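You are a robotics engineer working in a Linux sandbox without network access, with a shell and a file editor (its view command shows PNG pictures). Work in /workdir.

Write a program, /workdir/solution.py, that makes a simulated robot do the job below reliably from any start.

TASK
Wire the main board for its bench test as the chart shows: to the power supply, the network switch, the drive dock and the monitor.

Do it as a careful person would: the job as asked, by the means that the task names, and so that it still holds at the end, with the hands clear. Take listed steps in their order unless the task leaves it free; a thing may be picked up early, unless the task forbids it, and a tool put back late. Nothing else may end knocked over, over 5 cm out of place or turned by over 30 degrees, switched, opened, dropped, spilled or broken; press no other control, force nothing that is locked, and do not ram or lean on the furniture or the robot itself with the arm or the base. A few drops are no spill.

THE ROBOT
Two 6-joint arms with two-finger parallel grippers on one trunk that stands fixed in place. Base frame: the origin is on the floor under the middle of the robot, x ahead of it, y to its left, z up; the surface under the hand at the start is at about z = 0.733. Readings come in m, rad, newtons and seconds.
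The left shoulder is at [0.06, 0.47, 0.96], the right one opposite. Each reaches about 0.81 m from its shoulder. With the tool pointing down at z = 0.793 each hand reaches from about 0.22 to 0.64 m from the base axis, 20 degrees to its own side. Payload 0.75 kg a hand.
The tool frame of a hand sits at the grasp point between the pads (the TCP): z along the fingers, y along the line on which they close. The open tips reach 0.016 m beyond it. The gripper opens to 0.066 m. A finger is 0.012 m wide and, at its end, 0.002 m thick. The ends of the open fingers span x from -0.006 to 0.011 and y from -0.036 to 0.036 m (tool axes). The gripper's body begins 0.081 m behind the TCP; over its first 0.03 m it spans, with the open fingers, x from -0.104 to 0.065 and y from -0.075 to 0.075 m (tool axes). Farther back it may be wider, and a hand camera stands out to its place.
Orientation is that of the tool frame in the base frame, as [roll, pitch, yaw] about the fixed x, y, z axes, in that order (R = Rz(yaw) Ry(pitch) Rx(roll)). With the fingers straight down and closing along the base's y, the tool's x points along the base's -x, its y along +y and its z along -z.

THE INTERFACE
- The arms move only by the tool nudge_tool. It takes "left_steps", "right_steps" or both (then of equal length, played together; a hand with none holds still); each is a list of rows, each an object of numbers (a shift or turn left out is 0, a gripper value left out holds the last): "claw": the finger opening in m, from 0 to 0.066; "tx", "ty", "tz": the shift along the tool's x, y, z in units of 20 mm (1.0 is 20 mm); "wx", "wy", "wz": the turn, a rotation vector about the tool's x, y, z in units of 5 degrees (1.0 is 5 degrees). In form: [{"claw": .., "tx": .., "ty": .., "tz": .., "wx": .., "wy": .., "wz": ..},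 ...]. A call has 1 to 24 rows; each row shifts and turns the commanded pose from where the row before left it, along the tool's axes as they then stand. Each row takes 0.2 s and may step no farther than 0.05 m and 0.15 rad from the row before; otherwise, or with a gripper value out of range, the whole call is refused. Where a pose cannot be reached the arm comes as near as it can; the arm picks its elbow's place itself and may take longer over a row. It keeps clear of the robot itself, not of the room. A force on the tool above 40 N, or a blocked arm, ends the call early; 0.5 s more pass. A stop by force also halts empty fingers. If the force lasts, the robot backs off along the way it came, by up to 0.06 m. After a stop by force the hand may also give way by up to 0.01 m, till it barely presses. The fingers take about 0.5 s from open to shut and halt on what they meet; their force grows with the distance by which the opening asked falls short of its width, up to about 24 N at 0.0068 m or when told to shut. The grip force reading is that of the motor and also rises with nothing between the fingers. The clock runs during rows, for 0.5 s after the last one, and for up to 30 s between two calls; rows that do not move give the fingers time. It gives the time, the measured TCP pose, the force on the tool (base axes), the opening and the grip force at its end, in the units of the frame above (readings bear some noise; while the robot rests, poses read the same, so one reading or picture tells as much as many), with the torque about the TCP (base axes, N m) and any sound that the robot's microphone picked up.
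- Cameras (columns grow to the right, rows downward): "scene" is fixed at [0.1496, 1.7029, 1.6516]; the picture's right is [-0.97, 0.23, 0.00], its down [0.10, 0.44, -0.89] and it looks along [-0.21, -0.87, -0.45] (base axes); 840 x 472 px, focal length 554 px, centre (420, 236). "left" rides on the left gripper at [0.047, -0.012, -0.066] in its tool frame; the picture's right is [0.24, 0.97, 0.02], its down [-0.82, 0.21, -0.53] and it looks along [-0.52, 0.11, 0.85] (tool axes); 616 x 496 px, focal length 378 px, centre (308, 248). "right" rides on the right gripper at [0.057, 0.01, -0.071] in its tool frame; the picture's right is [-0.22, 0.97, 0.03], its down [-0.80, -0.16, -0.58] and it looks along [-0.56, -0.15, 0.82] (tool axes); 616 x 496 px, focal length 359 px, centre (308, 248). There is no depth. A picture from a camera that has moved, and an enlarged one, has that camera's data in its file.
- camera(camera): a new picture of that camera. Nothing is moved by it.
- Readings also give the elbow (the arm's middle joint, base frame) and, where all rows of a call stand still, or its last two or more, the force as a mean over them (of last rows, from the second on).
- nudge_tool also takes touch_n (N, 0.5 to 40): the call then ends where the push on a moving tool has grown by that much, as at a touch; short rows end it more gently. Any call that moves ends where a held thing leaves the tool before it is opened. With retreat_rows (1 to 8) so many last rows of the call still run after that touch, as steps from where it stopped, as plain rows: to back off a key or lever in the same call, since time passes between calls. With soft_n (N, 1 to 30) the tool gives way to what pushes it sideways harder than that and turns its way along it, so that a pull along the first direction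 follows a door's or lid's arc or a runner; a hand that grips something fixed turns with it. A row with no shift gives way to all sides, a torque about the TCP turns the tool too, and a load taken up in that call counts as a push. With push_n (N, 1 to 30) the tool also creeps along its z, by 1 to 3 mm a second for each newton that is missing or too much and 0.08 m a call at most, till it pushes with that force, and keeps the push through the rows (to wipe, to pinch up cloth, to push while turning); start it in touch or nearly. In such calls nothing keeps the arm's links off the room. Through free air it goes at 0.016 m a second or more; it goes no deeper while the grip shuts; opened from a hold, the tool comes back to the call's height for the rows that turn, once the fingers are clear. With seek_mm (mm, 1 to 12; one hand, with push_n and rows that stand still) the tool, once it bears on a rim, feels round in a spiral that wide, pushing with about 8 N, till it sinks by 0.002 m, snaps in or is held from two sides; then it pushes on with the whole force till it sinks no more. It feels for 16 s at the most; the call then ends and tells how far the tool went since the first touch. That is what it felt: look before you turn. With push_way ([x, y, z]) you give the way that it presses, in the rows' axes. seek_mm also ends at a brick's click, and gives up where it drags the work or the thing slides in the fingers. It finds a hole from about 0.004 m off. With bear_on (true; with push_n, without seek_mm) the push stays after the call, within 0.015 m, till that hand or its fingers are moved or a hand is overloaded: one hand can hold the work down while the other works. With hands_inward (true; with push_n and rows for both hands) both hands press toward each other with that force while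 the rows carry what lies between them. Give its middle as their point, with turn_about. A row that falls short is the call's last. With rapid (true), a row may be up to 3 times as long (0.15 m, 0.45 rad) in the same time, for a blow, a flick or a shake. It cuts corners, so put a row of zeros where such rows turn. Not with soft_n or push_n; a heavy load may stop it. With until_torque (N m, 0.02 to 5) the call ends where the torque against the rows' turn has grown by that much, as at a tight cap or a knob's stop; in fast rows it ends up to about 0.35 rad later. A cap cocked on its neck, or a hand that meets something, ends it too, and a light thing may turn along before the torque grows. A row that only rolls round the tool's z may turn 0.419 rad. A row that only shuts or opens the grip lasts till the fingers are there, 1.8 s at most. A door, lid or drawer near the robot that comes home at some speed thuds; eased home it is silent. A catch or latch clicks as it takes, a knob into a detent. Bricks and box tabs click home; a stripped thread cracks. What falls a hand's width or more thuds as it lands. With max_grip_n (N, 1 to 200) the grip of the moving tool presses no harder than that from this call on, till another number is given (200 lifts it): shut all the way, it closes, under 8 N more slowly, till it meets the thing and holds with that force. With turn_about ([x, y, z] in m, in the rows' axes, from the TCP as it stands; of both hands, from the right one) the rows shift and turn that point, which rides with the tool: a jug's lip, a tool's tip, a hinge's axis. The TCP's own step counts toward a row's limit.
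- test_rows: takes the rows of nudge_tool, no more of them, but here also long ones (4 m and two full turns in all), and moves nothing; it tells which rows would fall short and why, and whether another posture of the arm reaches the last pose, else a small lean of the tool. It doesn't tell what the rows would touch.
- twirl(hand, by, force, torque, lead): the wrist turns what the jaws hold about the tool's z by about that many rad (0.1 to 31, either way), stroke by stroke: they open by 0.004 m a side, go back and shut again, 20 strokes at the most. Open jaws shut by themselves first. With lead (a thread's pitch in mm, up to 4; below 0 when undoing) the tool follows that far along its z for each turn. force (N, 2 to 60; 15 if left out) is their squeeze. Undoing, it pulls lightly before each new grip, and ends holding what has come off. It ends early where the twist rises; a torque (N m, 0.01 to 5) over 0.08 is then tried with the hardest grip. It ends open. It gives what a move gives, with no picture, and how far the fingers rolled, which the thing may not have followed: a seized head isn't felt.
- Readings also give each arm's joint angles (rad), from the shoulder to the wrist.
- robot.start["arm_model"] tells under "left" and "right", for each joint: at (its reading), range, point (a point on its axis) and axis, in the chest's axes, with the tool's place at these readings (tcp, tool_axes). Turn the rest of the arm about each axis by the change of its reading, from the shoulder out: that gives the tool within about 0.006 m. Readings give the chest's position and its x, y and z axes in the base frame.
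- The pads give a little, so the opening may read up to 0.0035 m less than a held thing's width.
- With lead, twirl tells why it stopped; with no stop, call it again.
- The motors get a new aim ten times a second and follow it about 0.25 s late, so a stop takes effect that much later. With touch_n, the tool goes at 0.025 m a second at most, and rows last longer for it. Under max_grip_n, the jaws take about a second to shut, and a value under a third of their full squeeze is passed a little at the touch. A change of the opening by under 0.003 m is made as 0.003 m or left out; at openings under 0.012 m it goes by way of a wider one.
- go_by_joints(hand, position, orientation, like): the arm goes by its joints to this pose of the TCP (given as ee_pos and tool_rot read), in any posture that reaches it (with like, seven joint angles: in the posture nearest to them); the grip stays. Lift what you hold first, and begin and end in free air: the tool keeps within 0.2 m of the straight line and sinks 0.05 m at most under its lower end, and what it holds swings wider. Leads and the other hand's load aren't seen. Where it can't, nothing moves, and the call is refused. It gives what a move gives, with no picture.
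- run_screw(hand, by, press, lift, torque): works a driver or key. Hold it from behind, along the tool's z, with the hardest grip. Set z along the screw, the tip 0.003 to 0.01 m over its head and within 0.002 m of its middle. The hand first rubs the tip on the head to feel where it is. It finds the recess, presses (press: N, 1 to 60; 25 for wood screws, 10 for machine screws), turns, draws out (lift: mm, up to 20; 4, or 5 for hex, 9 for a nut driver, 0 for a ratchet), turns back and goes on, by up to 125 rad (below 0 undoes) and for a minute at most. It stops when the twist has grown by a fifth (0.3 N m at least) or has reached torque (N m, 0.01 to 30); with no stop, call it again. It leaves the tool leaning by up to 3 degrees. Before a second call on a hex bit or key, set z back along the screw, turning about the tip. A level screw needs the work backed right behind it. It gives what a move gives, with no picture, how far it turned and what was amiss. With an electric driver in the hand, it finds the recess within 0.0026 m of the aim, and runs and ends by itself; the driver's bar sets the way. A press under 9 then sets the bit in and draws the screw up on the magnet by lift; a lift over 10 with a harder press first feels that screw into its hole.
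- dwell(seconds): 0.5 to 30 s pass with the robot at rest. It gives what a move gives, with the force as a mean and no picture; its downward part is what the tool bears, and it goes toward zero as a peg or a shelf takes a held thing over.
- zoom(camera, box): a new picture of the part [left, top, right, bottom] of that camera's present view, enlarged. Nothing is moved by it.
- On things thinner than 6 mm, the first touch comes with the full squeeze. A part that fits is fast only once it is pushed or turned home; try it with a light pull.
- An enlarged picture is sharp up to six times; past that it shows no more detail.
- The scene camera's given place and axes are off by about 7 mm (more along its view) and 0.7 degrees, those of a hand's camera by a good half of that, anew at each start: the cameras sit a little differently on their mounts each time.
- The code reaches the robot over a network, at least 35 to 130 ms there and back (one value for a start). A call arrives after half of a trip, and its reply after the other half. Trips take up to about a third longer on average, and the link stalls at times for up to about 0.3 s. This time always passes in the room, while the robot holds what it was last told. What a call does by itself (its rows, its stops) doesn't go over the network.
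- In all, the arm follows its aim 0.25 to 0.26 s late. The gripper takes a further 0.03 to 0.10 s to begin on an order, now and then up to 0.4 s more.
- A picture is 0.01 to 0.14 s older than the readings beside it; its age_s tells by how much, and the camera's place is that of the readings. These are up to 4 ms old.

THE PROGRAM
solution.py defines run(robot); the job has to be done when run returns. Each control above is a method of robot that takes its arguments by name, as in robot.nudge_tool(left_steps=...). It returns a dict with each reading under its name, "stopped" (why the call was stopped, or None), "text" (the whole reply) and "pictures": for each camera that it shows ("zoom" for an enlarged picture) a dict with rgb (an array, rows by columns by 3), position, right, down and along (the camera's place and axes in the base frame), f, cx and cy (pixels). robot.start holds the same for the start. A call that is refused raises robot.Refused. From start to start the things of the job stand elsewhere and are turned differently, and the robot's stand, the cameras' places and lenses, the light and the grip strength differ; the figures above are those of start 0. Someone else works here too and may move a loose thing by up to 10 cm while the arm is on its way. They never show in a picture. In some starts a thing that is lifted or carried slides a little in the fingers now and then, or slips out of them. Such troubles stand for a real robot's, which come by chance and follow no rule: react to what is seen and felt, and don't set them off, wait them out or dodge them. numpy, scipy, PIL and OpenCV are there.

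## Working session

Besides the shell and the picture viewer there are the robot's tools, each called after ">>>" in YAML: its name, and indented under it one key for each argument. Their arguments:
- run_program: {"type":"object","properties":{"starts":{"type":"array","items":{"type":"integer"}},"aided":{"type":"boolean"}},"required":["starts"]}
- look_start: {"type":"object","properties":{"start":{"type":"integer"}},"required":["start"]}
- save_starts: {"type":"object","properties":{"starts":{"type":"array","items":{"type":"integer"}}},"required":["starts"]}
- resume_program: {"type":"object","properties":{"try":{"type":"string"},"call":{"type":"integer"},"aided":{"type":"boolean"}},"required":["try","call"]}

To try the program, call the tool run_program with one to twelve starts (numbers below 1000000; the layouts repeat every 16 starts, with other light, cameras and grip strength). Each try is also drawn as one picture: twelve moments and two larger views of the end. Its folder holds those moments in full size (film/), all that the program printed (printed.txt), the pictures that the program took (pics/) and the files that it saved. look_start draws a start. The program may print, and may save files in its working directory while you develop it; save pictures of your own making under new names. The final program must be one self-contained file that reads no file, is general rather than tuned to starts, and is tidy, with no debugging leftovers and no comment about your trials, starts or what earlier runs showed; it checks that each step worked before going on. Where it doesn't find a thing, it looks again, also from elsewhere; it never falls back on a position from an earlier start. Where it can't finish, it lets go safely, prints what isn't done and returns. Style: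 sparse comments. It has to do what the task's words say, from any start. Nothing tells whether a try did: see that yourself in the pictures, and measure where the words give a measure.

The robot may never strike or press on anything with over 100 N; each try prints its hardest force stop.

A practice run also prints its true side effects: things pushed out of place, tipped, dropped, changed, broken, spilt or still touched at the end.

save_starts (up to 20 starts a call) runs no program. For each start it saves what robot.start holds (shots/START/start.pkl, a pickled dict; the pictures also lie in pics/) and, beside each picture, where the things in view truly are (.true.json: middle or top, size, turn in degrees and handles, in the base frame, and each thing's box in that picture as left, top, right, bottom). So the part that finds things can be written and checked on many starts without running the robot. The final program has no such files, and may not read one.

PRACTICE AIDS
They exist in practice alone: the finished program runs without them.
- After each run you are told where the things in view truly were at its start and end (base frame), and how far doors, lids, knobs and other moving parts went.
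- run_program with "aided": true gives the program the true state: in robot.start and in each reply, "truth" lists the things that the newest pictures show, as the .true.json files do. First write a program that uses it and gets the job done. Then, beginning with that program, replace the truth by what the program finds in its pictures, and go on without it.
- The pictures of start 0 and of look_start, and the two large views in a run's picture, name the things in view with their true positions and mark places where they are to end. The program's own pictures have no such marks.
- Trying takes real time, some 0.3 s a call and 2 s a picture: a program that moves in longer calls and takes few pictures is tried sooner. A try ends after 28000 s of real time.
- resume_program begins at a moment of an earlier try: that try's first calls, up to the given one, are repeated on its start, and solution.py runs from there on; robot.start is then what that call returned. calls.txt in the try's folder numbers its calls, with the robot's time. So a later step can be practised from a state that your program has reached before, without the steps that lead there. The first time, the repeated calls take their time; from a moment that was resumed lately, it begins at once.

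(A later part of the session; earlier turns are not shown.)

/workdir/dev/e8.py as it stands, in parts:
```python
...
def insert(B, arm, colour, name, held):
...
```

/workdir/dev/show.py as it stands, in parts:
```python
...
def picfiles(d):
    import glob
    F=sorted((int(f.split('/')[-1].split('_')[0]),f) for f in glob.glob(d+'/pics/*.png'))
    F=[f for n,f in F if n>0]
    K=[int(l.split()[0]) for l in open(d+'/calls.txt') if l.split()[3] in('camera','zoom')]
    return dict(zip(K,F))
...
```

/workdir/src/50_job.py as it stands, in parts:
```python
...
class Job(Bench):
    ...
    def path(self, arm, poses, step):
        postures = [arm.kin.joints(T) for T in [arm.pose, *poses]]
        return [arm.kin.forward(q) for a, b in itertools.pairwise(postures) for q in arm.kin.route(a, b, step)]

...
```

>>> run_program:
  starts: [2000,2001,2002,2003,2004,2005,2006,2007,2008,2009,2010,2011]

```text
start 2000: the program ran to its end; ended at 953 s after 1016 calls; force stops 0; side effects: none; picture: runs/039_start2000/film.png
truly, at the start (base frame, m): red lead middle [0.308, 0.162, 0.735]; red plug middle [0.397, 0.229, 0.74], turned -92.0 degrees; red plug middle [0.442, 0.159, 0.74], turned -63.0 degrees; yellow lead middle [0.392, 0.048, 0.737]; yellow plug middle [0.519, 0.085, 0.74], turned -100.0 degrees; yellow plug middle [0.496, 0.054, 0.74], turned -83.0 degrees; blue lead middle [0.301, -0.038, 0.737]; blue plug middle [0.414, -0.027, 0.74], turned -118.0 degrees; blue plug middle [0.407, -0.128, 0.739], turned -117.0 degrees; white lead middle [0.362, -0.32, 0.736]; white plug middle [0.494, -0.302, 0.74], turned -92.0 degrees; white plug middle [0.457, -0.39, 0.74], turned -108.0 degrees; drive dock middle [0.594, -0.279, 0.794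], turned -87.0 degrees; test monitor middle [0.59, -0.427, 0.833], turned -95.0 degrees; main board test rig middle [0.588, -0.082, 0.76], turned -90.0 degrees
truly, at the end (base frame, m): red lead middle [0.447, 0.156, 0.758]; red plug middle [0.529, 0.301, 0.777], turned -96.0 degrees; red plug middle [0.554, 0.004, 0.777], turned -97.0 degrees; yellow lead middle [0.444, 0.033, 0.754]; yellow plug middle [0.567, 0.123, 0.777], turned -95.0 degrees; yellow plug middle [0.55, -0.05, 0.777], turned -98.0 degrees; blue lead middle [0.424, -0.174, 0.752]; blue plug middle [0.543, -0.105, 0.776], turned -95.0 degrees; blue plug middle [0.528, -0.266, 0.777], turned -97.0 degrees; white lead middle [0.426, -0.281, 0.752]; white plug middle [0.538, -0.16, 0.777], turned -95.0 degrees; white plug middle [0.514, -0.42, 0.777], turned -96.0 degrees; test monitor middle [0.592, -0.427, 0.833], turned -95.0 degrees; wireless card middle [0.569, 0.494, 0.746], turned -95.0 degrees; bench power supply middle [0.602, 0.292, 0.796], turned -97.0 degrees; green memory card middle [0.577, 0.574, 0.746], turned -95.0 degrees

start 2001: the program ran to its end; ended at 982 s after 1105 calls; force stops 1, the hardest at 40 N; side effects: none; picture: runs/039_start2001/film.png
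truly, at the start (base frame, m): red lead middle [0.274, 0.239, 0.735]; red plug middle [0.382, 0.298, 0.741], turned -80.0 degrees; red plug middle [0.399, 0.21, 0.741], turned -86.0 degrees; yellow lead middle [0.334, 0.068, 0.739]; yellow plug middle [0.479, 0.12, 0.741], turned -80.0 degrees; yellow plug middle [0.42, 0.012, 0.741], turned -84.0 degrees; blue lead middle [0.282, -0.053, 0.737]; blue plug middle [0.382, -0.047, 0.74], turned -119.0 degrees; blue plug middle [0.402, -0.116, 0.74], turned -91.0 degrees; white lead middle [0.325, -0.256, 0.737]; white plug middle [0.455, -0.277, 0.741], turned -122.0 degrees; white plug middle [0.397, -0.351, 0.741], turned -102.0 degrees; network switch middle [0.608, 0.134, 0.77], turned -107.0 degrees; main board test rig middle [0.582, -0.062, 0.761], turned -100.0 degrees; bench power supply middle [0.61, 0.299, 0.796], turned -132.0 degrees; drive dock middle [0.585, -0.263, 0.793], turned -96.0 degrees
truly, at the end (base frame, m): red lead middle [0.465, 0.179, 0.759]; red plug middle [0.561, 0.309, 0.777], turned -119.0 degrees; red plug middle [0.544, 0.013, 0.777], turned -99.0 degrees; yellow lead middle [0.437, 0.063, 0.754]; yellow plug middle [0.558, 0.126, 0.777], turned -96.0 degrees; yellow plug middle [0.54, -0.04, 0.777], turned -99.0 degrees; blue lead middle [0.412, -0.155, 0.754]; blue plug middle [0.532, -0.092, 0.776], turned -96.0 degrees; blue plug middle [0.514, -0.256, 0.777], turned -97.0 degrees; white lead middle [0.411, -0.252, 0.754]; white plug middle [0.527, -0.144, 0.777], turned -96.0 degrees; white plug middle [0.5, -0.39, 0.777], turned -96.0 degrees; test monitor middle [0.575, -0.399, 0.831], turned -96.0 degrees; wireless card middle [0.566, 0.524, 0.748], turned -96.0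 degrees; drive dock middle [0.59, -0.264, 0.793], turned -96.0 degrees; green memory card middle [0.575, 0.603, 0.747], turned -96.0 degrees

start 2002: the program ran to its end; ended at 972 s after 1086 calls; force stops 0; side effects: none; picture: runs/039_start2002/film.png
truly, at the start (base frame, m): red lead middle [0.303, 0.309, 0.739]; red plug middle [0.389, 0.409, 0.743], turned -54.0 degrees; red plug middle [0.428, 0.318, 0.743], turned -69.0 degrees; yellow lead middle [0.346, 0.169, 0.739]; yellow plug middle [0.477, 0.196, 0.743], turned -78.0 degrees; yellow plug middle [0.45, 0.13, 0.743], turned -86.0 degrees; blue lead middle [0.354, -0.089, 0.739]; blue plug middle [0.447, -0.084, 0.742], turned -144.0 degrees; blue plug middle [0.465, -0.193, 0.742], turned -119.0 degrees; white plug middle [0.334, -0.239, 0.743], turned -51.0 degrees; white plug middle [0.381, -0.326, 0.743], turned -39.0 degrees; drive dock middle [0.602, -0.176, 0.798], turned -87.0 degrees; network switch middle [0.57, 0.248, 0.773], turned -89.0 degrees; bench power supply middle [0.525, 0.41, 0.8], turned -126.0 degrees; test monitor middle [0.608, -0.311, 0.837], turned -87.0 degrees; main board test rig middle [0.586, 0.019, 0.764], turned -90.0 degrees
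truly, at the end (base frame, m): red lead middle [0.404, 0.254, 0.761]; red plug middle [0.466, 0.407, 0.78], turned -107.0 degrees; red plug middle [0.513, 0.099, 0.78], turned -90.0 degrees; yellow lead middle [0.401, 0.146, 0.756]; yellow plug middle [0.508, 0.241, 0.78], turned -87.0 degrees; yellow plug middle [0.517, 0.044, 0.78], turned -89.0 degrees; blue lead middle [0.408, -0.106, 0.756]; white lead middle [0.421, -0.193, 0.759]; white plug middle [0.52, -0.066, 0.781], turned -87.0 degrees; white plug middle [0.531, -0.314, 0.78], turned -89.0 degrees; bench power supply middle [0.537, 0.382, 0.8], turned -110.0 degrees; wireless card middle [0.462, 0.599, 0.749], turned -87.0 degrees; clock coin cell middle [0.527, 0.607, 0.749], turned -87.0 degrees; test monitor middle [0.61, -0.311, 0.837], turned -87.0 degrees; green memory card middle [0.459, 0.679, 0.749], turned -87.0 degrees; network switch middle [0.585, 0.245, 0.773], turned -87.0 degrees

start 2003: the program ran to its end; ended at 1053 s after 1157 calls; force stops 2, the hardest at 40 N; side effects: none; picture: runs/039_start2003/film.png
truly, at the start (base frame, m): red lead middle [0.316, 0.214, 0.745]; red plug middle [0.352, 0.298, 0.748], turned -55.0 degrees; red plug middle [0.419, 0.307, 0.748], turned -46.0 degrees; yellow lead middle [0.293, 0.061, 0.745]; yellow plug middle [0.406, 0.116, 0.749], turned -85.0 degrees; yellow plug middle [0.418, 0.006, 0.749], turned -96.0 degrees; blue lead middle [0.319, -0.148, 0.746]; blue plug middle [0.406, -0.09, 0.748], turned -77.0 degrees; blue plug middle [0.439, -0.127, 0.75], turned -88.0 degrees; white lead middle [0.346, -0.119, 0.746]; white plug middle [0.478, -0.125, 0.748], turned -144.0 degrees; white plug middle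 [0.409, -0.236, 0.748], turned -115.0 degrees; drive dock middle [0.559, -0.153, 0.801], turned -87.0 degrees; test monitor middle [0.586, -0.309, 0.839], turned -82.0 degrees; network switch middle [0.554, 0.242, 0.778], turned -86.0 degrees; bench power supply middle [0.474, 0.412, 0.804], turned -91.0 degrees
truly, at the end (base frame, m): red lead middle [0.376, 0.255, 0.765]; red plug middle [0.43, 0.415, 0.785], turned -90.0 degrees; yellow lead middle [0.384, 0.142, 0.761]; yellow plug middle [0.49, 0.237, 0.785], turned -85.0 degrees; blue lead middle [0.407, -0.099, 0.76]; blue plug middle [0.507, 0.006, 0.785], turned -85.0 degrees; blue plug middle [0.52, -0.161, 0.784], turned -86.0 degrees; white lead middle [0.421, -0.182, 0.769]; white plug middle [0.532, -0.31, 0.785], turned 94.0 degrees; white plug middle [0.511, -0.047, 0.784], turned 95.0 degrees; bench power supply middle [0.503, 0.415, 0.804], turned -90.0 degrees; wireless card middle [0.426, 0.606, 0.755], turned -85.0 degrees; clock coin cell middle [0.491, 0.616, 0.755], turned -85.0 degrees; green memory card middle [0.428, 0.676, 0.754], turned -76.0 degrees; test monitor middle [0.608, -0.304, 0.839], turned -85.0 degrees; network switch middle [0.565, 0.244, 0.778], turned -85.0 degrees

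start 2004: the program ran to its end; ended at 1760 s after 2236 calls; force stops 0; side effects: test supply was pushed out of place; picture: runs/039_start2004/film.png
truly, at the start (base frame, m): red lead middle [0.322, 0.199, 0.746]; red plug middle [0.448, 0.246, 0.75], turned -91.0 degrees; red plug middle [0.43, 0.168, 0.75], turned -73.0 degrees; yellow lead middle [0.314, -0.029, 0.746]; yellow plug middle [0.398, 0.067, 0.75], turned -61.0 degrees; yellow plug middle [0.44, -0.011, 0.751], turned -59.0 degrees; blue lead middle [0.358, -0.055, 0.747]; blue plug middle [0.487, -0.105, 0.749], turned -127.0 degrees; blue plug middle [0.4, -0.166, 0.749], turned -135.0 degrees; white lead middle [0.364, -0.338, 0.746]; white plug middle [0.458, -0.243, 0.75], turned -65.0 degrees; white plug middle [0.474, -0.319, 0.75], turned -55.0 degrees; network switch middle [0.59, 0.114, 0.78], turned -87.0 degrees; bench power supply middle [0.54, 0.279, 0.807], turned -37.0 degrees; main board test rig middle [0.607, -0.096, 0.771], turned -89.0 degrees; drive dock middle [0.599, -0.296, 0.804], turned -92.0 degrees
truly, at the end (base frame, m): red lead middle [0.571, 0.172, 0.775]; red plug middle [0.74, 0.258, 0.76], turned -125.0 degrees; red plug middle [0.531, 0.007, 0.787], turned -92.0 degrees; yellow lead middle [0.425, 0.0, 0.765]; yellow plug middle [0.534, 0.105, 0.787], turned -90.0 degrees; yellow plug middle [0.532, -0.049, 0.787], turned -88.0 degrees; blue lead middle [0.421, -0.174, 0.767]; blue plug middle [0.53, -0.103, 0.787], turned -91.0 degrees; blue plug middle [0.527, -0.292, 0.788], turned -94.0 degrees; white lead middle [0.431, -0.295, 0.763]; white plug middle [0.53, -0.158, 0.787], turned -90.0 degrees; white plug middle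 [0.528, -0.431, 0.787], turned -91.0 degrees; green memory card middle [0.507, 0.564, 0.756], turned -90.0 degrees; test monitor middle [0.607, -0.431, 0.843], turned -90.0 degrees; drive dock middle [0.606, -0.295, 0.804], turned -92.0 degrees; square processor middle [0.573, 0.564, 0.756], turned -90.0 degrees
Not done: the red lead is not plugged into the supply.

start 2005: the program ran to its end; ended at 800 s after 843 calls; force stops 1, the hardest at 40 N; side effects: none; picture: runs/039_start2005/film.png
truly, at the start (base frame, m): red lead middle [0.259, 0.346, 0.739]; red plug middle [0.394, 0.38, 0.742], turned -87.0 degrees; red plug middle [0.357, 0.302, 0.742], turned -92.0 degrees; yellow lead middle [0.301, 0.212, 0.739]; yellow plug middle [0.383, 0.142, 0.743], turned -169.0 degrees; yellow plug middle [0.369, 0.11, 0.743], turned -123.0 degrees; blue lead middle [0.301, -0.183, 0.741]; blue plug middle [0.357, -0.127, 0.742], turned -45.0 degrees; blue plug middle [0.439, -0.125, 0.742], turned -48.0 degrees; white lead middle [0.261, -0.248, 0.739]; white plug middle [0.376, -0.28, 0.742], turned -120.0 degrees; white plug middle [0.351, -0.333, 0.742], turned -119.0 degrees; network switch middle [0.554, 0.232, 0.773], turned -87.0 degrees; main board test rig middle [0.545, 0.024, 0.764], turned -81.0 degrees; drive dock middle [0.57, -0.173, 0.798], turned -84.0 degrees; bench power supply middle [0.531, 0.365, 0.801], turned -77.0 degrees
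truly, at the end (base frame, m): red lead middle [0.36, 0.218, 0.758]; red plug middle [0.464, 0.358, 0.781], turned -80.0 degrees; red plug middle [0.458, 0.095, 0.78], turned -82.0 degrees; yellow lead middle [0.361, 0.125, 0.756]; yellow plug middle [0.477, 0.228, 0.781], turned -87.0 degrees; yellow plug middle [0.47, 0.04, 0.781], turned -81.0 degrees; blue lead middle [0.378, -0.081, 0.757]; blue plug middle [0.478, -0.016, 0.78], turned -79.0 degrees; blue plug middle [0.497, -0.176, 0.78], turned -87.0 degrees; white lead middle [0.392, -0.206, 0.758]; white plug middle [0.488, -0.07, 0.781], turned -80.0 degrees; white plug middle [0.505, -0.321, 0.781], turned -87.0 degrees; bench power supply middle [0.539, 0.371, 0.801], turned -81.0 degrees; wireless card middle [0.43, 0.591, 0.749], turned -87.0 degrees; clock coin cell middle [0.495, 0.6, 0.749], turned -87.0 degrees; test monitor middle [0.585, -0.317, 0.838], turned -87.0 degrees

start 2006: the program ran to its end; ended at 1115 s after 1136 calls; force stops 0; side effects: none; picture: runs/039_start2006/film.png
truly, at the start (base frame, m): red lead middle [0.265, 0.288, 0.748]; red plug middle [0.399, 0.24, 0.753], turned -123.0 degrees; red plug middle [0.316, 0.194, 0.753], turned -118.0 degrees; yellow lead middle [0.312, 0.081, 0.75]; yellow plug middle [0.426, 0.139, 0.753], turned -83.0 degrees; yellow plug middle [0.436, 0.05, 0.753], turned -85.0 degrees; blue lead middle [0.254, -0.017, 0.75]; blue plug middle [0.372, 0.004, 0.753], turned -108.0 degrees; blue plug middle [0.365, -0.081, 0.752], turned -100.0 degrees; white lead middle [0.262, -0.273, 0.749]; white plug middle [0.353, -0.182, 0.753], turned -60.0 degrees; white plug middle [0.385, -0.27, 0.753], turned -75.0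 degrees; drive dock middle [0.532, -0.233, 0.807], turned -99.0 degrees; main board test rig middle [0.556, -0.042, 0.774], turned -102.0 degrees; test monitor middle [0.535, -0.379, 0.847], turned -96.0 degrees; network switch middle [0.571, 0.162, 0.783], turned -99.0 degrees
truly, at the end (base frame, m): red lead middle [0.434, 0.215, 0.767]; red plug middle [0.519, 0.365, 0.79], turned -110.0 degrees; red plug middle [0.503, 0.038, 0.79], turned -99.0 degrees; yellow lead middle [0.395, 0.086, 0.767]; yellow plug middle [0.518, 0.165, 0.79], turned -95.0 degrees; yellow plug middle [0.499, -0.017, 0.79], turned -97.0 degrees; blue lead middle [0.37, -0.138, 0.767]; blue plug middle [0.491, -0.072, 0.79], turned -96.0 degrees; white lead middle [0.369, -0.24, 0.765]; white plug middle [0.459, -0.371, 0.79], turned -96.0 degrees; test monitor middle [0.537, -0.38, 0.847], turned -96.0 degrees; wireless card middle [0.527, 0.542, 0.759], turned -96.0 degrees; bench power supply middle [0.588, 0.338, 0.81], turned -112.0 degrees; drive dock middle [0.552, -0.24, 0.807], turned -96.0 degrees; green memory card middle [0.535, 0.621, 0.759], turned -96.0 degrees; clock coin cell middle [0.592, 0.54, 0.759], turned -96.0 degrees

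start 2007: the program ran to its end; ended at 1081 s after 1195 calls; force stops 0; side effects: none; picture: runs/039_start2007/film.png
truly, at the start (base frame, m): red lead middle [0.268, 0.197, 0.729]; red plug middle [0.391, 0.221, 0.734], turned -100.0 degrees; red plug middle [0.376, 0.133, 0.734], turned -99.0 degrees; yellow lead middle [0.381, 0.261, 0.731]; yellow plug middle [0.484, 0.197, 0.734], turned -158.0 degrees; yellow plug middle [0.435, 0.158, 0.734], turned -153.0 degrees; blue lead middle [0.303, -0.092, 0.73]; blue plug middle [0.414, -0.122, 0.733], turned -125.0 degrees; blue plug middle [0.378, -0.203, 0.733], turned -131.0 degrees; white lead middle [0.356, -0.294, 0.73]; white plug middle [0.493, -0.299, 0.734], turned -117.0 degrees; white plug middle [0.439, -0.358, 0.734], turned -94.0 degrees; drive dock middle [0.556, -0.17, 0.786], turned -93.0 degrees; network switch middle [0.593, 0.225, 0.763], turned -82.0 degrees; test monitor middle [0.601, -0.335, 0.824], turned -92.0 degrees; main board test rig middle [0.601, 0.009, 0.754], turned -95.0 degrees
truly, at the end (base frame, m): red lead middle [0.443, 0.221, 0.75]; red plug middle [0.539, 0.372, 0.77], turned -69.0 degrees; red plug middle [0.543, 0.082, 0.769], turned -94.0 degrees; yellow lead middle [0.438, 0.135, 0.745]; yellow plug middle [0.549, 0.235, 0.77], turned -92.0 degrees; yellow plug middle [0.543, 0.029, 0.77], turned -93.0 degrees; blue lead middle [0.412, -0.096, 0.746]; blue plug middle [0.54, -0.024, 0.77], turned -91.0 degrees; blue plug middle [0.507, -0.181, 0.77], turned -88.0 degrees; white lead middle [0.431, -0.202, 0.753]; white plug middle [0.538, -0.076, 0.77], turned -91.0 degrees; white plug middle [0.531, -0.333, 0.77], turned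 -92.0 degrees; wireless card middle [0.522, 0.583, 0.741], turned -92.0 degrees; bench power supply middle [0.606, 0.396, 0.789], turned -71.0 degrees; test monitor middle [0.606, -0.336, 0.824], turned -92.0 degrees; green memory card middle [0.525, 0.663, 0.74], turned -92.0 degrees

start 2008: the program ran to its end; ended at 1096 s after 1282 calls; force stops 1, the hardest at 40 N; side effects: none; picture: runs/039_start2008/film.png
truly, at the start (base frame, m): red lead middle [0.303, 0.374, 0.74]; red plug middle [0.422, 0.441, 0.744], turned -73.0 degrees; red plug middle [0.413, 0.324, 0.744], turned -103.0 degrees; yellow lead middle [0.375, 0.204, 0.74]; yellow plug middle [0.47, 0.283, 0.744], turned -65.0 degrees; yellow plug middle [0.508, 0.177, 0.744], turned -88.0 degrees; blue lead middle [0.363, 0.028, 0.74]; blue plug middle [0.507, -0.003, 0.743], turned -128.0 degrees; blue plug middle [0.422, -0.052, 0.743], turned -103.0 degrees; white lead middle [0.422, -0.245, 0.74]; white plug middle [0.421, -0.101, 0.744], turned -26.0 degrees; white plug middle [0.537, -0.185, 0.744], turned -26.0 degrees; network switch middle [0.58, 0.325, 0.773], turned -74.0 degrees; bench power supply middle [0.539, 0.507, 0.799], turned -81.0 degrees; main board test rig middle [0.608, 0.129, 0.764], turned -79.0 degrees
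truly, at the end (base frame, m): red lead middle [0.415, 0.348, 0.76]; red plug middle [0.492, 0.516, 0.78], turned -85.0 degrees; red plug middle [0.505, 0.188, 0.78], turned -88.0 degrees; yellow lead middle [0.409, 0.229, 0.756]; yellow plug middle [0.531, 0.326, 0.78], turned -80.0 degrees; yellow plug middle [0.511, 0.135, 0.78], turned -87.0 degrees; blue lead middle [0.442, -0.021, 0.757]; blue plug middle [0.514, 0.08, 0.78], turned -82.0 degrees; blue plug middle [0.587, -0.06, 0.78], turned -84.0 degrees; white lead middle [0.464, -0.115, 0.757]; white plug middle [0.519, 0.029, 0.78], turned -86.0 degrees; white plug middle [0.606, -0.217, 0.78], turned -84.0 degrees; bench power supply middle [0.565, 0.519, 0.799], turned -88.0 degrees; network switch middle [0.605, 0.338, 0.773], turned -81.0 degrees; wireless card middle [0.475, 0.689, 0.75], turned -84.0 degrees; clock coin cell middle [0.539, 0.701, 0.75], turned -84.0 degrees

start 2009: the program ran to its end; ended at 943 s after 1029 calls; force stops 0; side effects: none; picture: runs/039_start2009/film.png
truly, at the start (base frame, m): red lead middle [0.291, 0.345, 0.731]; red plug middle [0.4, 0.363, 0.734], turned -111.0 degrees; red plug middle [0.405, 0.265, 0.734], turned -115.0 degrees; yellow lead middle [0.263, 0.12, 0.731]; yellow plug middle [0.353, 0.236, 0.735], turned -49.0 degrees; yellow plug middle [0.367, 0.136, 0.735], turned -45.0 degrees; blue lead middle [0.329, -0.073, 0.731]; blue plug middle [0.349, 0.048, 0.734], turned -19.0 degrees; blue plug middle [0.439, -0.002, 0.734], turned -40.0 degrees; white lead middle [0.317, -0.223, 0.731]; white plug middle [0.39, -0.203, 0.735], turned -126.0 degrees; white plug middle [0.443, -0.191, 0.734], turned -58.0 degrees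; network switch middle [0.501, 0.31, 0.763], turned -86.0 degrees; bench power supply middle [0.465, 0.454, 0.789], turned -73.0 degrees; main board test rig middle [0.534, 0.098, 0.754], turned -78.0 degrees; drive dock middle [0.534, -0.096, 0.787], turned -84.0 degrees
truly, at the end (base frame, m): red lead middle [0.352, 0.3, 0.75]; red plug middle [0.421, 0.457, 0.77], turned -76.0 degrees; yellow lead middle [0.36, 0.208, 0.748]; yellow plug middle [0.466, 0.306, 0.77], turned -86.0 degrees; yellow plug middle [0.478, 0.116, 0.77], turned -87.0 degrees; blue lead middle [0.372, -0.019, 0.747]; blue plug middle [0.49, -0.094, 0.77], turned -87.0 degrees; white lead middle [0.388, -0.124, 0.749]; white plug middle [0.483, 0.011, 0.77], turned -86.0 degrees; white plug middle [0.499, -0.239, 0.77], turned -87.0 degrees; bench power supply middle [0.49, 0.473, 0.789], turned -78.0 degrees; network switch middle [0.539, 0.311, 0.763], turned -86.0 degrees; wireless card middle [0.406, 0.672, 0.741], turned -86.0 degrees; test monitor middle [0.574, -0.235, 0.824], turned -86.0 degrees; clock coin cell middle [0.47, 0.681, 0.741], turned -86.0 degrees; green memory card middle [0.401, 0.752, 0.741], turned -86.0 degrees

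start 2010: the program ran to its end; ended at 894 s after 982 calls; force stops 1, the hardest at 40 N; side effects: none; picture: runs/039_start2010/film.png
truly, at the start (base frame, m): red lead middle [0.301, 0.283, 0.749]; red plug middle [0.444, 0.283, 0.753], turned -102.0 degrees; red plug middle [0.376, 0.197, 0.753], turned -109.0 degrees; yellow lead middle [0.291, 0.015, 0.75]; yellow plug middle [0.401, 0.066, 0.754], turned -105.0 degrees; yellow plug middle [0.416, -0.059, 0.754], turned -83.0 degrees; blue lead middle [0.339, -0.17, 0.749]; blue plug middle [0.444, -0.097, 0.753], turned -69.0 degrees; blue plug middle [0.465, -0.208, 0.753], turned -90.0 degrees; white lead middle [0.346, -0.331, 0.749]; white plug middle [0.458, -0.274, 0.753], turned -88.0 degrees; white plug middle [0.46, -0.341, 0.753], turned -66.0 degrees; drive dock middle [0.568, -0.251, 0.807], turned -94.0 degrees; test monitor middle [0.575, -0.401, 0.845], turned -94.0 degrees; main board test rig middle [0.577, -0.061, 0.774], turned -100.0 degrees; network switch middle [0.592, 0.166, 0.783], turned -114.0 degrees
truly, at the end (base frame, m): red lead middle [0.447, 0.198, 0.775]; red plug middle [0.515, 0.371, 0.789], turned -93.0 degrees; red plug middle [0.53, 0.021, 0.79], turned -98.0 degrees; yellow lead middle [0.421, 0.074, 0.766]; yellow plug middle [0.541, 0.145, 0.79], turned -94.0 degrees; blue lead middle [0.404, -0.158, 0.766]; white lead middle [0.407, -0.262, 0.769]; white plug middle [0.503, -0.396, 0.79], turned -94.0 degrees; wireless card middle [0.532, 0.519, 0.76], turned -94.0 degrees; test monitor middle [0.579, -0.401, 0.845], turned -94.0 degrees; bench power supply middle [0.588, 0.364, 0.809], turned -97.0 degrees; green memory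 card middle [0.537, 0.599, 0.759], turned -94.0 degrees; clock coin cell middle [0.597, 0.52, 0.76], turned -94.0 degrees; drive dock middle [0.589, -0.254, 0.807], turned -94.0 degrees; square processor middle [0.603, 0.595, 0.76], turned -94.0 degrees; green memory card middle [0.544, 0.699, 0.759], turned -94.0 degrees

start 2011: the program ran to its end; ended at 955 s after 1010 calls; force stops 2, the hardest at 40 N; side effects: none; picture: runs/039_start2011/film.png
truly, at the start (base frame, m): red lead middle [0.308, 0.409, 0.734]; red plug middle [0.449, 0.373, 0.738], turned -123.0 degrees; red plug middle [0.351, 0.3, 0.738], turned -126.0 degrees; yellow lead middle [0.293, 0.201, 0.734]; yellow plug middle [0.414, 0.217, 0.738], turned -112.0 degrees; yellow plug middle [0.402, 0.128, 0.738], turned -99.0 degrees; blue lead middle [0.265, 0.054, 0.734]; blue plug middle [0.374, 0.007, 0.737], turned -130.0 degrees; blue plug middle [0.341, -0.043, 0.737], turned -127.0 degrees; white lead middle [0.295, -0.249, 0.734]; white plug middle [0.399, -0.199, 0.738], turned -92.0 degrees; white plug middle [0.411, -0.239, 0.738], turned -58.0 degrees; drive dock middle [0.572, -0.146, 0.793], turned -89.0 degrees; network switch middle [0.567, 0.293, 0.768], turned -92.0 degrees; bench power supply middle [0.533, 0.432, 0.795], turned -84.0 degrees; main board test rig middle [0.583, 0.052, 0.759], turned -85.0 degrees
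truly, at the end (base frame, m): red lead middle [0.409, 0.28, 0.758]; red plug middle [0.481, 0.444, 0.775], turned -90.0 degrees; red plug middle [0.512, 0.127, 0.775], turned -87.0 degrees; yellow lead middle [0.398, 0.169, 0.751]; yellow plug middle [0.499, 0.281, 0.775], turned -84.0 degrees; yellow plug middle [0.518, 0.073, 0.775], turned -86.0 degrees; blue lead middle [0.408, -0.078, 0.751]; blue plug middle [0.521, 0.018, 0.775], turned -84.0 degrees; blue plug middle [0.519, -0.16, 0.775], turned -85.0 degrees; white lead middle [0.438, -0.18, 0.756]; white plug middle [0.526, -0.037, 0.775], turned -84.0 degrees; white plug middle [0.553, -0.303, 0.775], turned -85.0 degrees; bench power supply middle [0.555, 0.443, 0.795], turned -91.0 degrees; wireless card middle [0.436, 0.613, 0.744], turned -85.0 degrees; clock coin cell middle [0.501, 0.624, 0.744], turned -85.0 degrees; network switch middle [0.575, 0.288, 0.768], turned -85.0 degrees
```

View /workdir/runs/039_start2004/film.png

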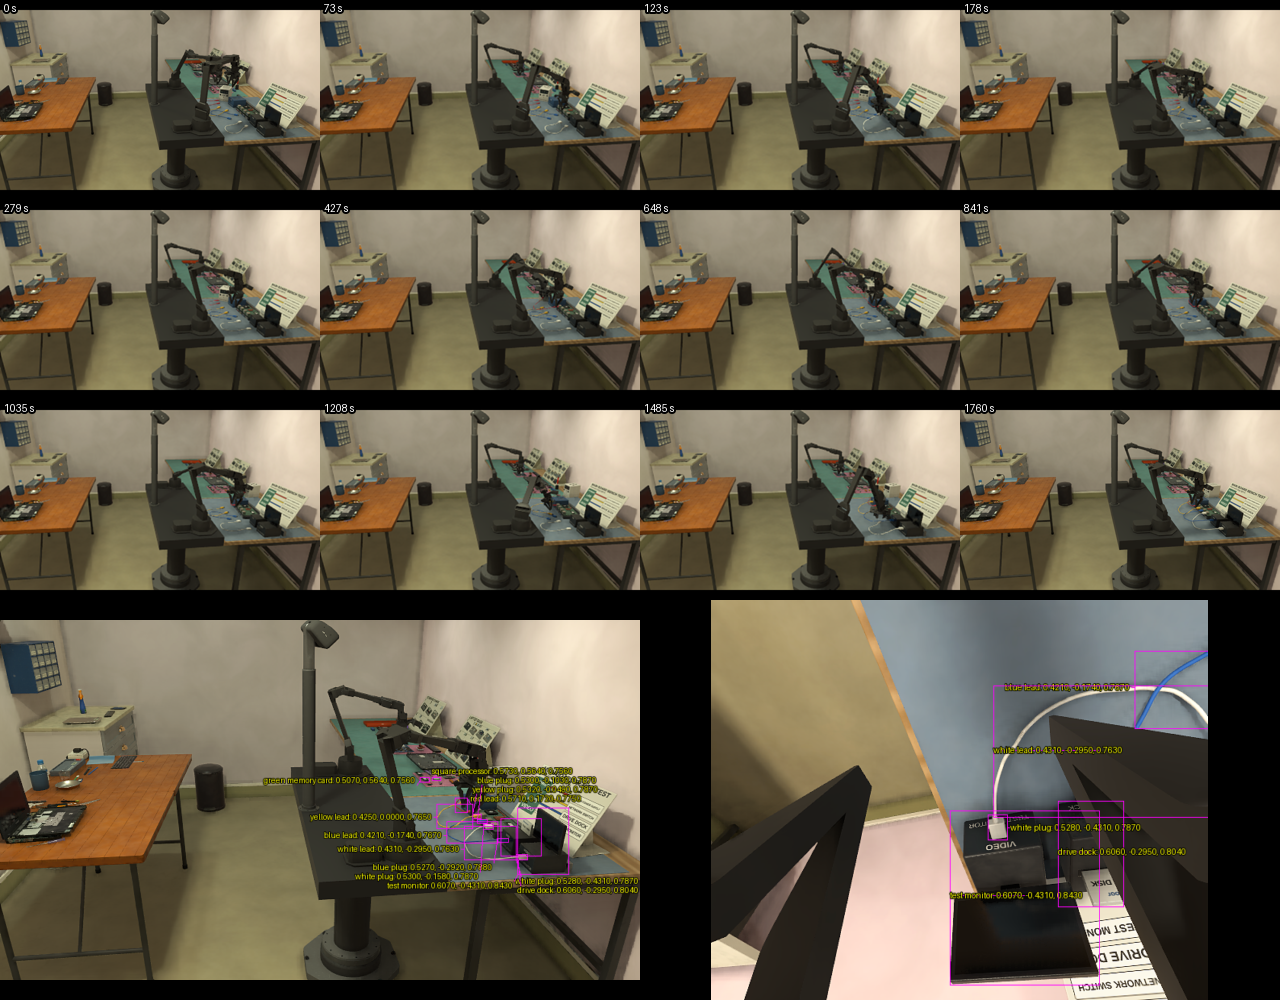

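View /workdir/runs/039_start2003/film.png

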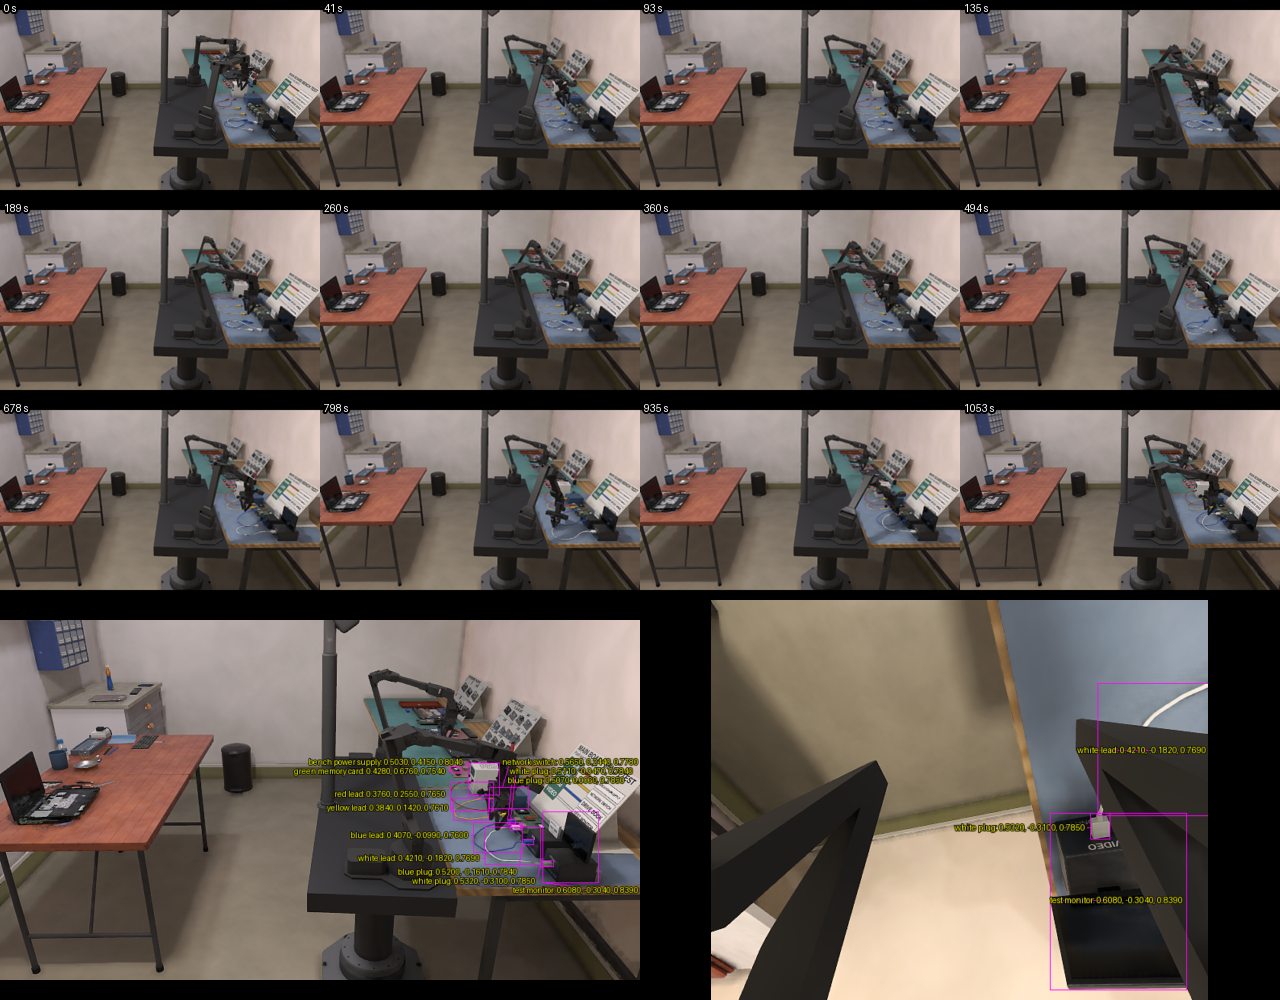

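```bash
cd /workdir && cp solution.py dev/final_039.py && rm -rf dev/src_039 && cp -r src dev/src_039 && cat dev/pp.py dev/calls.py; ls runs/039_start2004/pics | grep png | head -150 | tr '\n' ' '; cat runs/039_start2004/printed.txt; head -c 1500 runs/039_start2004/calls.txt
```

```text
# python3 dev/pp.py RUN cols scale start:call,call ...
import sys,glob,os,numpy as np,cv2
from PIL import Image
from show import grid,picfiles
ims=[]
if os.path.exists('v/a.png'): os.remove('v/a.png')
for a in sys.argv[4:]:
    s,ks=a.split(':'); F=picfiles(f'runs/{sys.argv[1]}_start{s}')
    for k in map(int,ks.split(',')):
        k=min(j for j in F if j>=k); im=np.ascontiguousarray(np.array(Image.open(F[k]).convert('RGB'))[::-1,::-1]); im=cv2.resize(im,(616,496))
        cv2.putText(im,f'{s}:{k}',(5,28),0,1,(0,255,0),2); ims.append(im)
grid(ims,int(sys.argv[2]),'v/a.png',float(sys.argv[3]))
import pickle,sys,numpy as np
st,calls,tr=pickle.load(open(f'/workdir/runs/{sys.argv[1]}/log.pkl','rb'))
for k in range(int(sys.argv[2]),int(sys.argv[3])+1):
    n,kw,r=calls[k-1]
    if n in('camera','zoom'): continue
    h='left' if 'left_steps' in kw or kw.get('hand')=='left' else 'right'
    rows=kw.get(h+'_steps',[])
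    s=np.sum([[x.get(a,0)*20 for a in('tx','ty','tz')] for x in rows],axis=0) if rows else ''
    ex=[l for l in r.get('text','').split('\n') if l.strip() and not l.startswith(('time','left_','right_','chest','stops so far'))]
    print(k,n[:5],h[0],len(rows),np.round(s).astype(int) if rows else '',rows[0].get('claw','') if rows else '',(np.array(r[h+'_ee_pos'])*1e3).round().astype(int),np.round(r[h+'_force']).astype(int),'w%.1f'%(r[h+'_gripper_width']*1e3),' | '.join(ex)[:int(sys.argv[4]) if len(sys.argv)>4 else 60])
000_left.png 000_right.png 000_scene.png 005_left.png 007_left.png 010_left.png 012_left.png 014_left.png 017_left.png 019_left.png 021_left.png 025_right.png 028_right.png 030_right.png 032_right.png 035_right.png 037_right.png 039_right.png 042_right.png 046_right.png 051_zoom.png 054_zoom.png 059_zoom.png 080_right.png 085_zoom.png 087_zoom.png 092_zoom.png 1001_zoom.png 1003_zoom.png 1005_zoom.png 1007_zoom.png 1009_zoom.png 1011_zoom.png 1013_zoom.png 1015_zoom.png 1017_zoom.png 1019_zoom.png 1021_zoom.png 1023_zoom.png 1025_zoom.png 1027_zoom.png 1029_zoom.png 1031_zoom.png 1033_zoom.png 1035_zoom.png 1037_zoom.png 1040_zoom.png 1042_zoom.png 1044_zoom.png 1046_zoom.png 1048_zoom.png 1050_zoom.png 1052_zoom.png 1054_zoom.png 1056_zoom.png 1058_zoom.png 1060_zoom.png 1062_zoom.png 1064_zoom.png 1066_zoom.png 1068_zoom.png 1070_zoom.png 1072_zoom.png 1074_zoom.png 1076_zoom.png 1078_zoom.png 1080_zoom.png 1082_zoom.png 1084_zoom.png 1086_zoom.png 1088_zoom.png 1090_zoom.png 1092_zoom.png 1094_zoom.png 1096_zoom.png 1098_zoom.png 1100_zoom.png 1102_zoom.png 1104_zoom.png 1106_zoom.png 1108_zoom.png 1110_zoom.png 1112_zoom.png 1115_zoom.png 1117_zoom.png 1119_zoom.png 1121_zoom.png 1123_zoom.png 1125_zoom.png 1127_zoom.png 1129_zoom.png 1131_zoom.png 1133_zoom.png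 1135_zoom.png 1137_zoom.png 1139_zoom.png 113_right.png 1141_zoom.png 1143_zoom.png 1145_zoom.png 1147_zoom.png 1149_zoom.png 1155_left.png 1156_zoom.png 1160_left.png 1161_zoom.png 1166_left.png 1169_zoom.png 1171_zoom.png 1173_zoom.png 1175_zoom.png 1177_zoom.png 1179_zoom.png 117_zoom.png 1181_zoom.png 1183_zoom.png 1185_zoom.png 1187_zoom.png 1189_zoom.png 1191_zoom.png 1193_zoom.png 1195_zoom.png 1197_zoom.png 1199_zoom.png 1201_zoom.png 1203_zoom.png 1205_zoom.png 1207_zoom.png 1209_zoom.png 1211_zoom.png 1213_zoom.png 1215_zoom.png 1217_zoom.png 1219_zoom.png 121_zoom.png 1221_zoom.png 1223_zoom.png 1225_zoom.png 1227_zoom.png 1229_zoom.png 1231_zoom.png 1233_zoom.png 1235_zoom.png 1237_zoom.png 1239_zoom.png 1242_zoom.png 1244_zoom.png 1246_zoom.png 1248_zoom.png 1250_zoom.png Not done: the red lead is not plugged into the supply.
1 2.1 s go_by_joints
2 3.7 s go_by_joints
3 6.7 s nudge_tool
4 6.7 s camera
5 10.0 s nudge_tool
6 10.0 s camera
7 12.6 s nudge_tool
8 12.7 s camera
9 14.7 s nudge_tool
10 14.7 s camera
11 17.3 s nudge_tool
12 17.3 s camera
13 19.7 s nudge_tool
14 19.8 s camera
15 21.5 s nudge_tool
16 21.6 s camera
17 24.2 s nudge_tool
18 24.2 s camera
19 27.9 s nudge_tool
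20 30.8 s nudge_tool
21 30.9 s camera
22 34.2 s nudge_tool
23 34.2 s camera
24 36.8 s nudge_tool
25 36.9 s camera
26 38.8 s nudge_tool
27 38.9 s camera
28 41.5 s nudge_tool
29 41.5 s camera
30 43.7 s nudge_tool
31 43.7 s camera
32 45.5 s nudge_tool
33 45.5 s camera
34 48.1 s nudge_tool
35 48.2 s camera
36 51.8 s nudge_tool
37 72.8 s nudge_tool
38 72.8 s camera
39 76.2 s nudge_tool
40 79.2 s nudge_tool
41 80.2 s nudge_tool
42 80.2 s zoom
43 81.5 s nudge_tool
44 82.2 s nudge_tool
45 82.2 s zoom
46 83.3 s nudge_tool
47 84.4 s nudge_tool
48 85.8 s nudge_tool
49 85.8 s zoom
50 86.9 s nudge_tool
51 87.8 s nudge_tool
52 88.8 s nudge_tool
53 89.8 s nudge_tool
54 90.7 s nudge_tool
55 91.7 s nudge_tool
56 92.7 s nudge_tool
57 93.7 s nudge_tool
58 94.7 s nudge_tool
59 96.3 s nudge_tool
60 97.2 s nudge_tool
61 98.4 s nudge_tool
62 100.6 s nudge_tool
63 102.5 s nudge_tool
64 103.3 s go_by_joints
65 106.1 s nudge_tool
66 107.3 s nudge_tool
67 107.3 s camera
68 109.8 s nudge_tool
69 112.2 s nudge_tool
70 113.1 s nudge_tool
71 113.2 s zoom
72 114.4 s nudge_tool
73 114.4 s zoom
74 115.5 s nudge_tool
75 116.6 s nudge_tool
76 118.0 s nudge_too
```

```bash
cd /workdir && ls runs/039_start2004; cat dev/show.py | head -40; python3 - <<'E'
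import sys; sys.path.insert(0,'dev')
from show import picfiles
for s in (2004,2003):
    F=picfiles(f'runs/039_start{s}')
    print(s,' '.join(f"{k}{v.split('_')[-1][0]}" for k,v in sorted(F.items()) if 'zoom' not in v))
E
```

```text
calls.txt
film
film.png
pics
printed.txt
solution.py
import pickle,sys,numpy as np,cv2
from PIL import Image
def grid(ims,cols,out,scale=1):
    h=max(i.shape[0] for i in ims); w=max(i.shape[1] for i in ims)
    rows=-(-len(ims)//cols)
    G=np.zeros((rows*h,cols*w,3),np.uint8)
    for k,i in enumerate(ims):
        G[k//cols*h:k//cols*h+i.shape[0],k%cols*w:k%cols*w+i.shape[1]]=i if i.ndim==3 else i[...,None]
    if scale!=1: G=cv2.resize(G,None,fx=scale,fy=scale,interpolation=cv2.INTER_AREA)
    Image.fromarray(G).save(out)
def picfiles(d):
    import glob
    F=sorted((int(f.split('/')[-1].split('_')[0]),f) for f in glob.glob(d+'/pics/*.png'))
    F=[f for n,f in F if n>0]
    K=[int(l.split()[0]) for l in open(d+'/calls.txt') if l.split()[3] in('camera','zoom')]
    return dict(zip(K,F))
if __name__=='__main__':
    L=pickle.load(open(sys.argv[1]+'/log.pkl','rb'))
    idx=eval(sys.argv[2]) if len(sys.argv)>2 and sys.argv[2]!='all' else range(len(L))
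    ims=[]
    for i in idx:
        im=L[i][2]['rgb']
        im=np.ascontiguousarray(im[::-1,::-1] if L[i][1]!='scene' else im)
        cv2.putText(im,f'{i} {L[i][0]}',(5,20),0,.6,(255,255,0),1)
        ims.append(im)
    grid(ims,int(sys.argv[3]) if len(sys.argv)>3 else 3,'v/a.png',float(sys.argv[4]) if len(sys.argv)>4 else 1)
2004 4l 6l 8l 10l 12l 14l 16l 18l 21r 23r 25r 27r 29r 31r 33r 35r 38r 67r 95r 121r 125l 157r 161l 165l 193r 198l 200l 204l 227l 316r 321l 325l 342l 1106l 1111l 1116l 1328l 1333l 1351l 1354l 1374l 1468l 1473l 1478r 1480r 1484l 1506l 1563r 1567r 1589r 1592r 1598r 1608r 1612r 1614r 1616r 1618r 1620r 1623r 1645r 1701r 1703r 1705r 1709r 1739r 1807r 1809r 1813r 1843r 1885r 1889r 1914r 1959r 2020r 2091r 2094r 2097r 2100r 2103r 2109l 2112l 2115l 2120l 2123l 2125l 2127l 2131l 2134l 2136l 2138l 2140l 2142l 2144l 2146l 2148l 2150l 2152l 2156r 2158r 2160r 2162r 2164r 2166r 2168r 2171r 2174r 2177r 2180r 2185l 2188l 2193l 2196l 2198l 2200l 2204l 2207l 2209l 2213r 2216r 2219r 2222r 2225r 2230l 2233l
2003 4l 6l 8l 10l 12l 14l 16l 18l 21r 23r 25r 27r 29r 31r 33r 35r 38r 72l 76l 99l 101l 105l 136l 245l 249l 275l 334l 338l 358l 400l 425l 495l 501r 503r 507r 529r 582r 586r 611r 671r 675r 702r 752r 760r 785r 795r 798r 806r 827r 835r 854r 914r 1001r 1004r 1007r 1013l 1016l 1019l 1022l 1025l 1030l 1035l 1130r 1133r 1136r 1142l 1145l 1148l 1151l 1154l
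```

```bash
cd /workdir && python3 dev/pp.py 039 4 0.5 2004:6,321,342,360,400,450,500,600,700,800,900,1000,1090,1106,1116,1200,1300,1328,1333,2125
```

```text
(no output)
```

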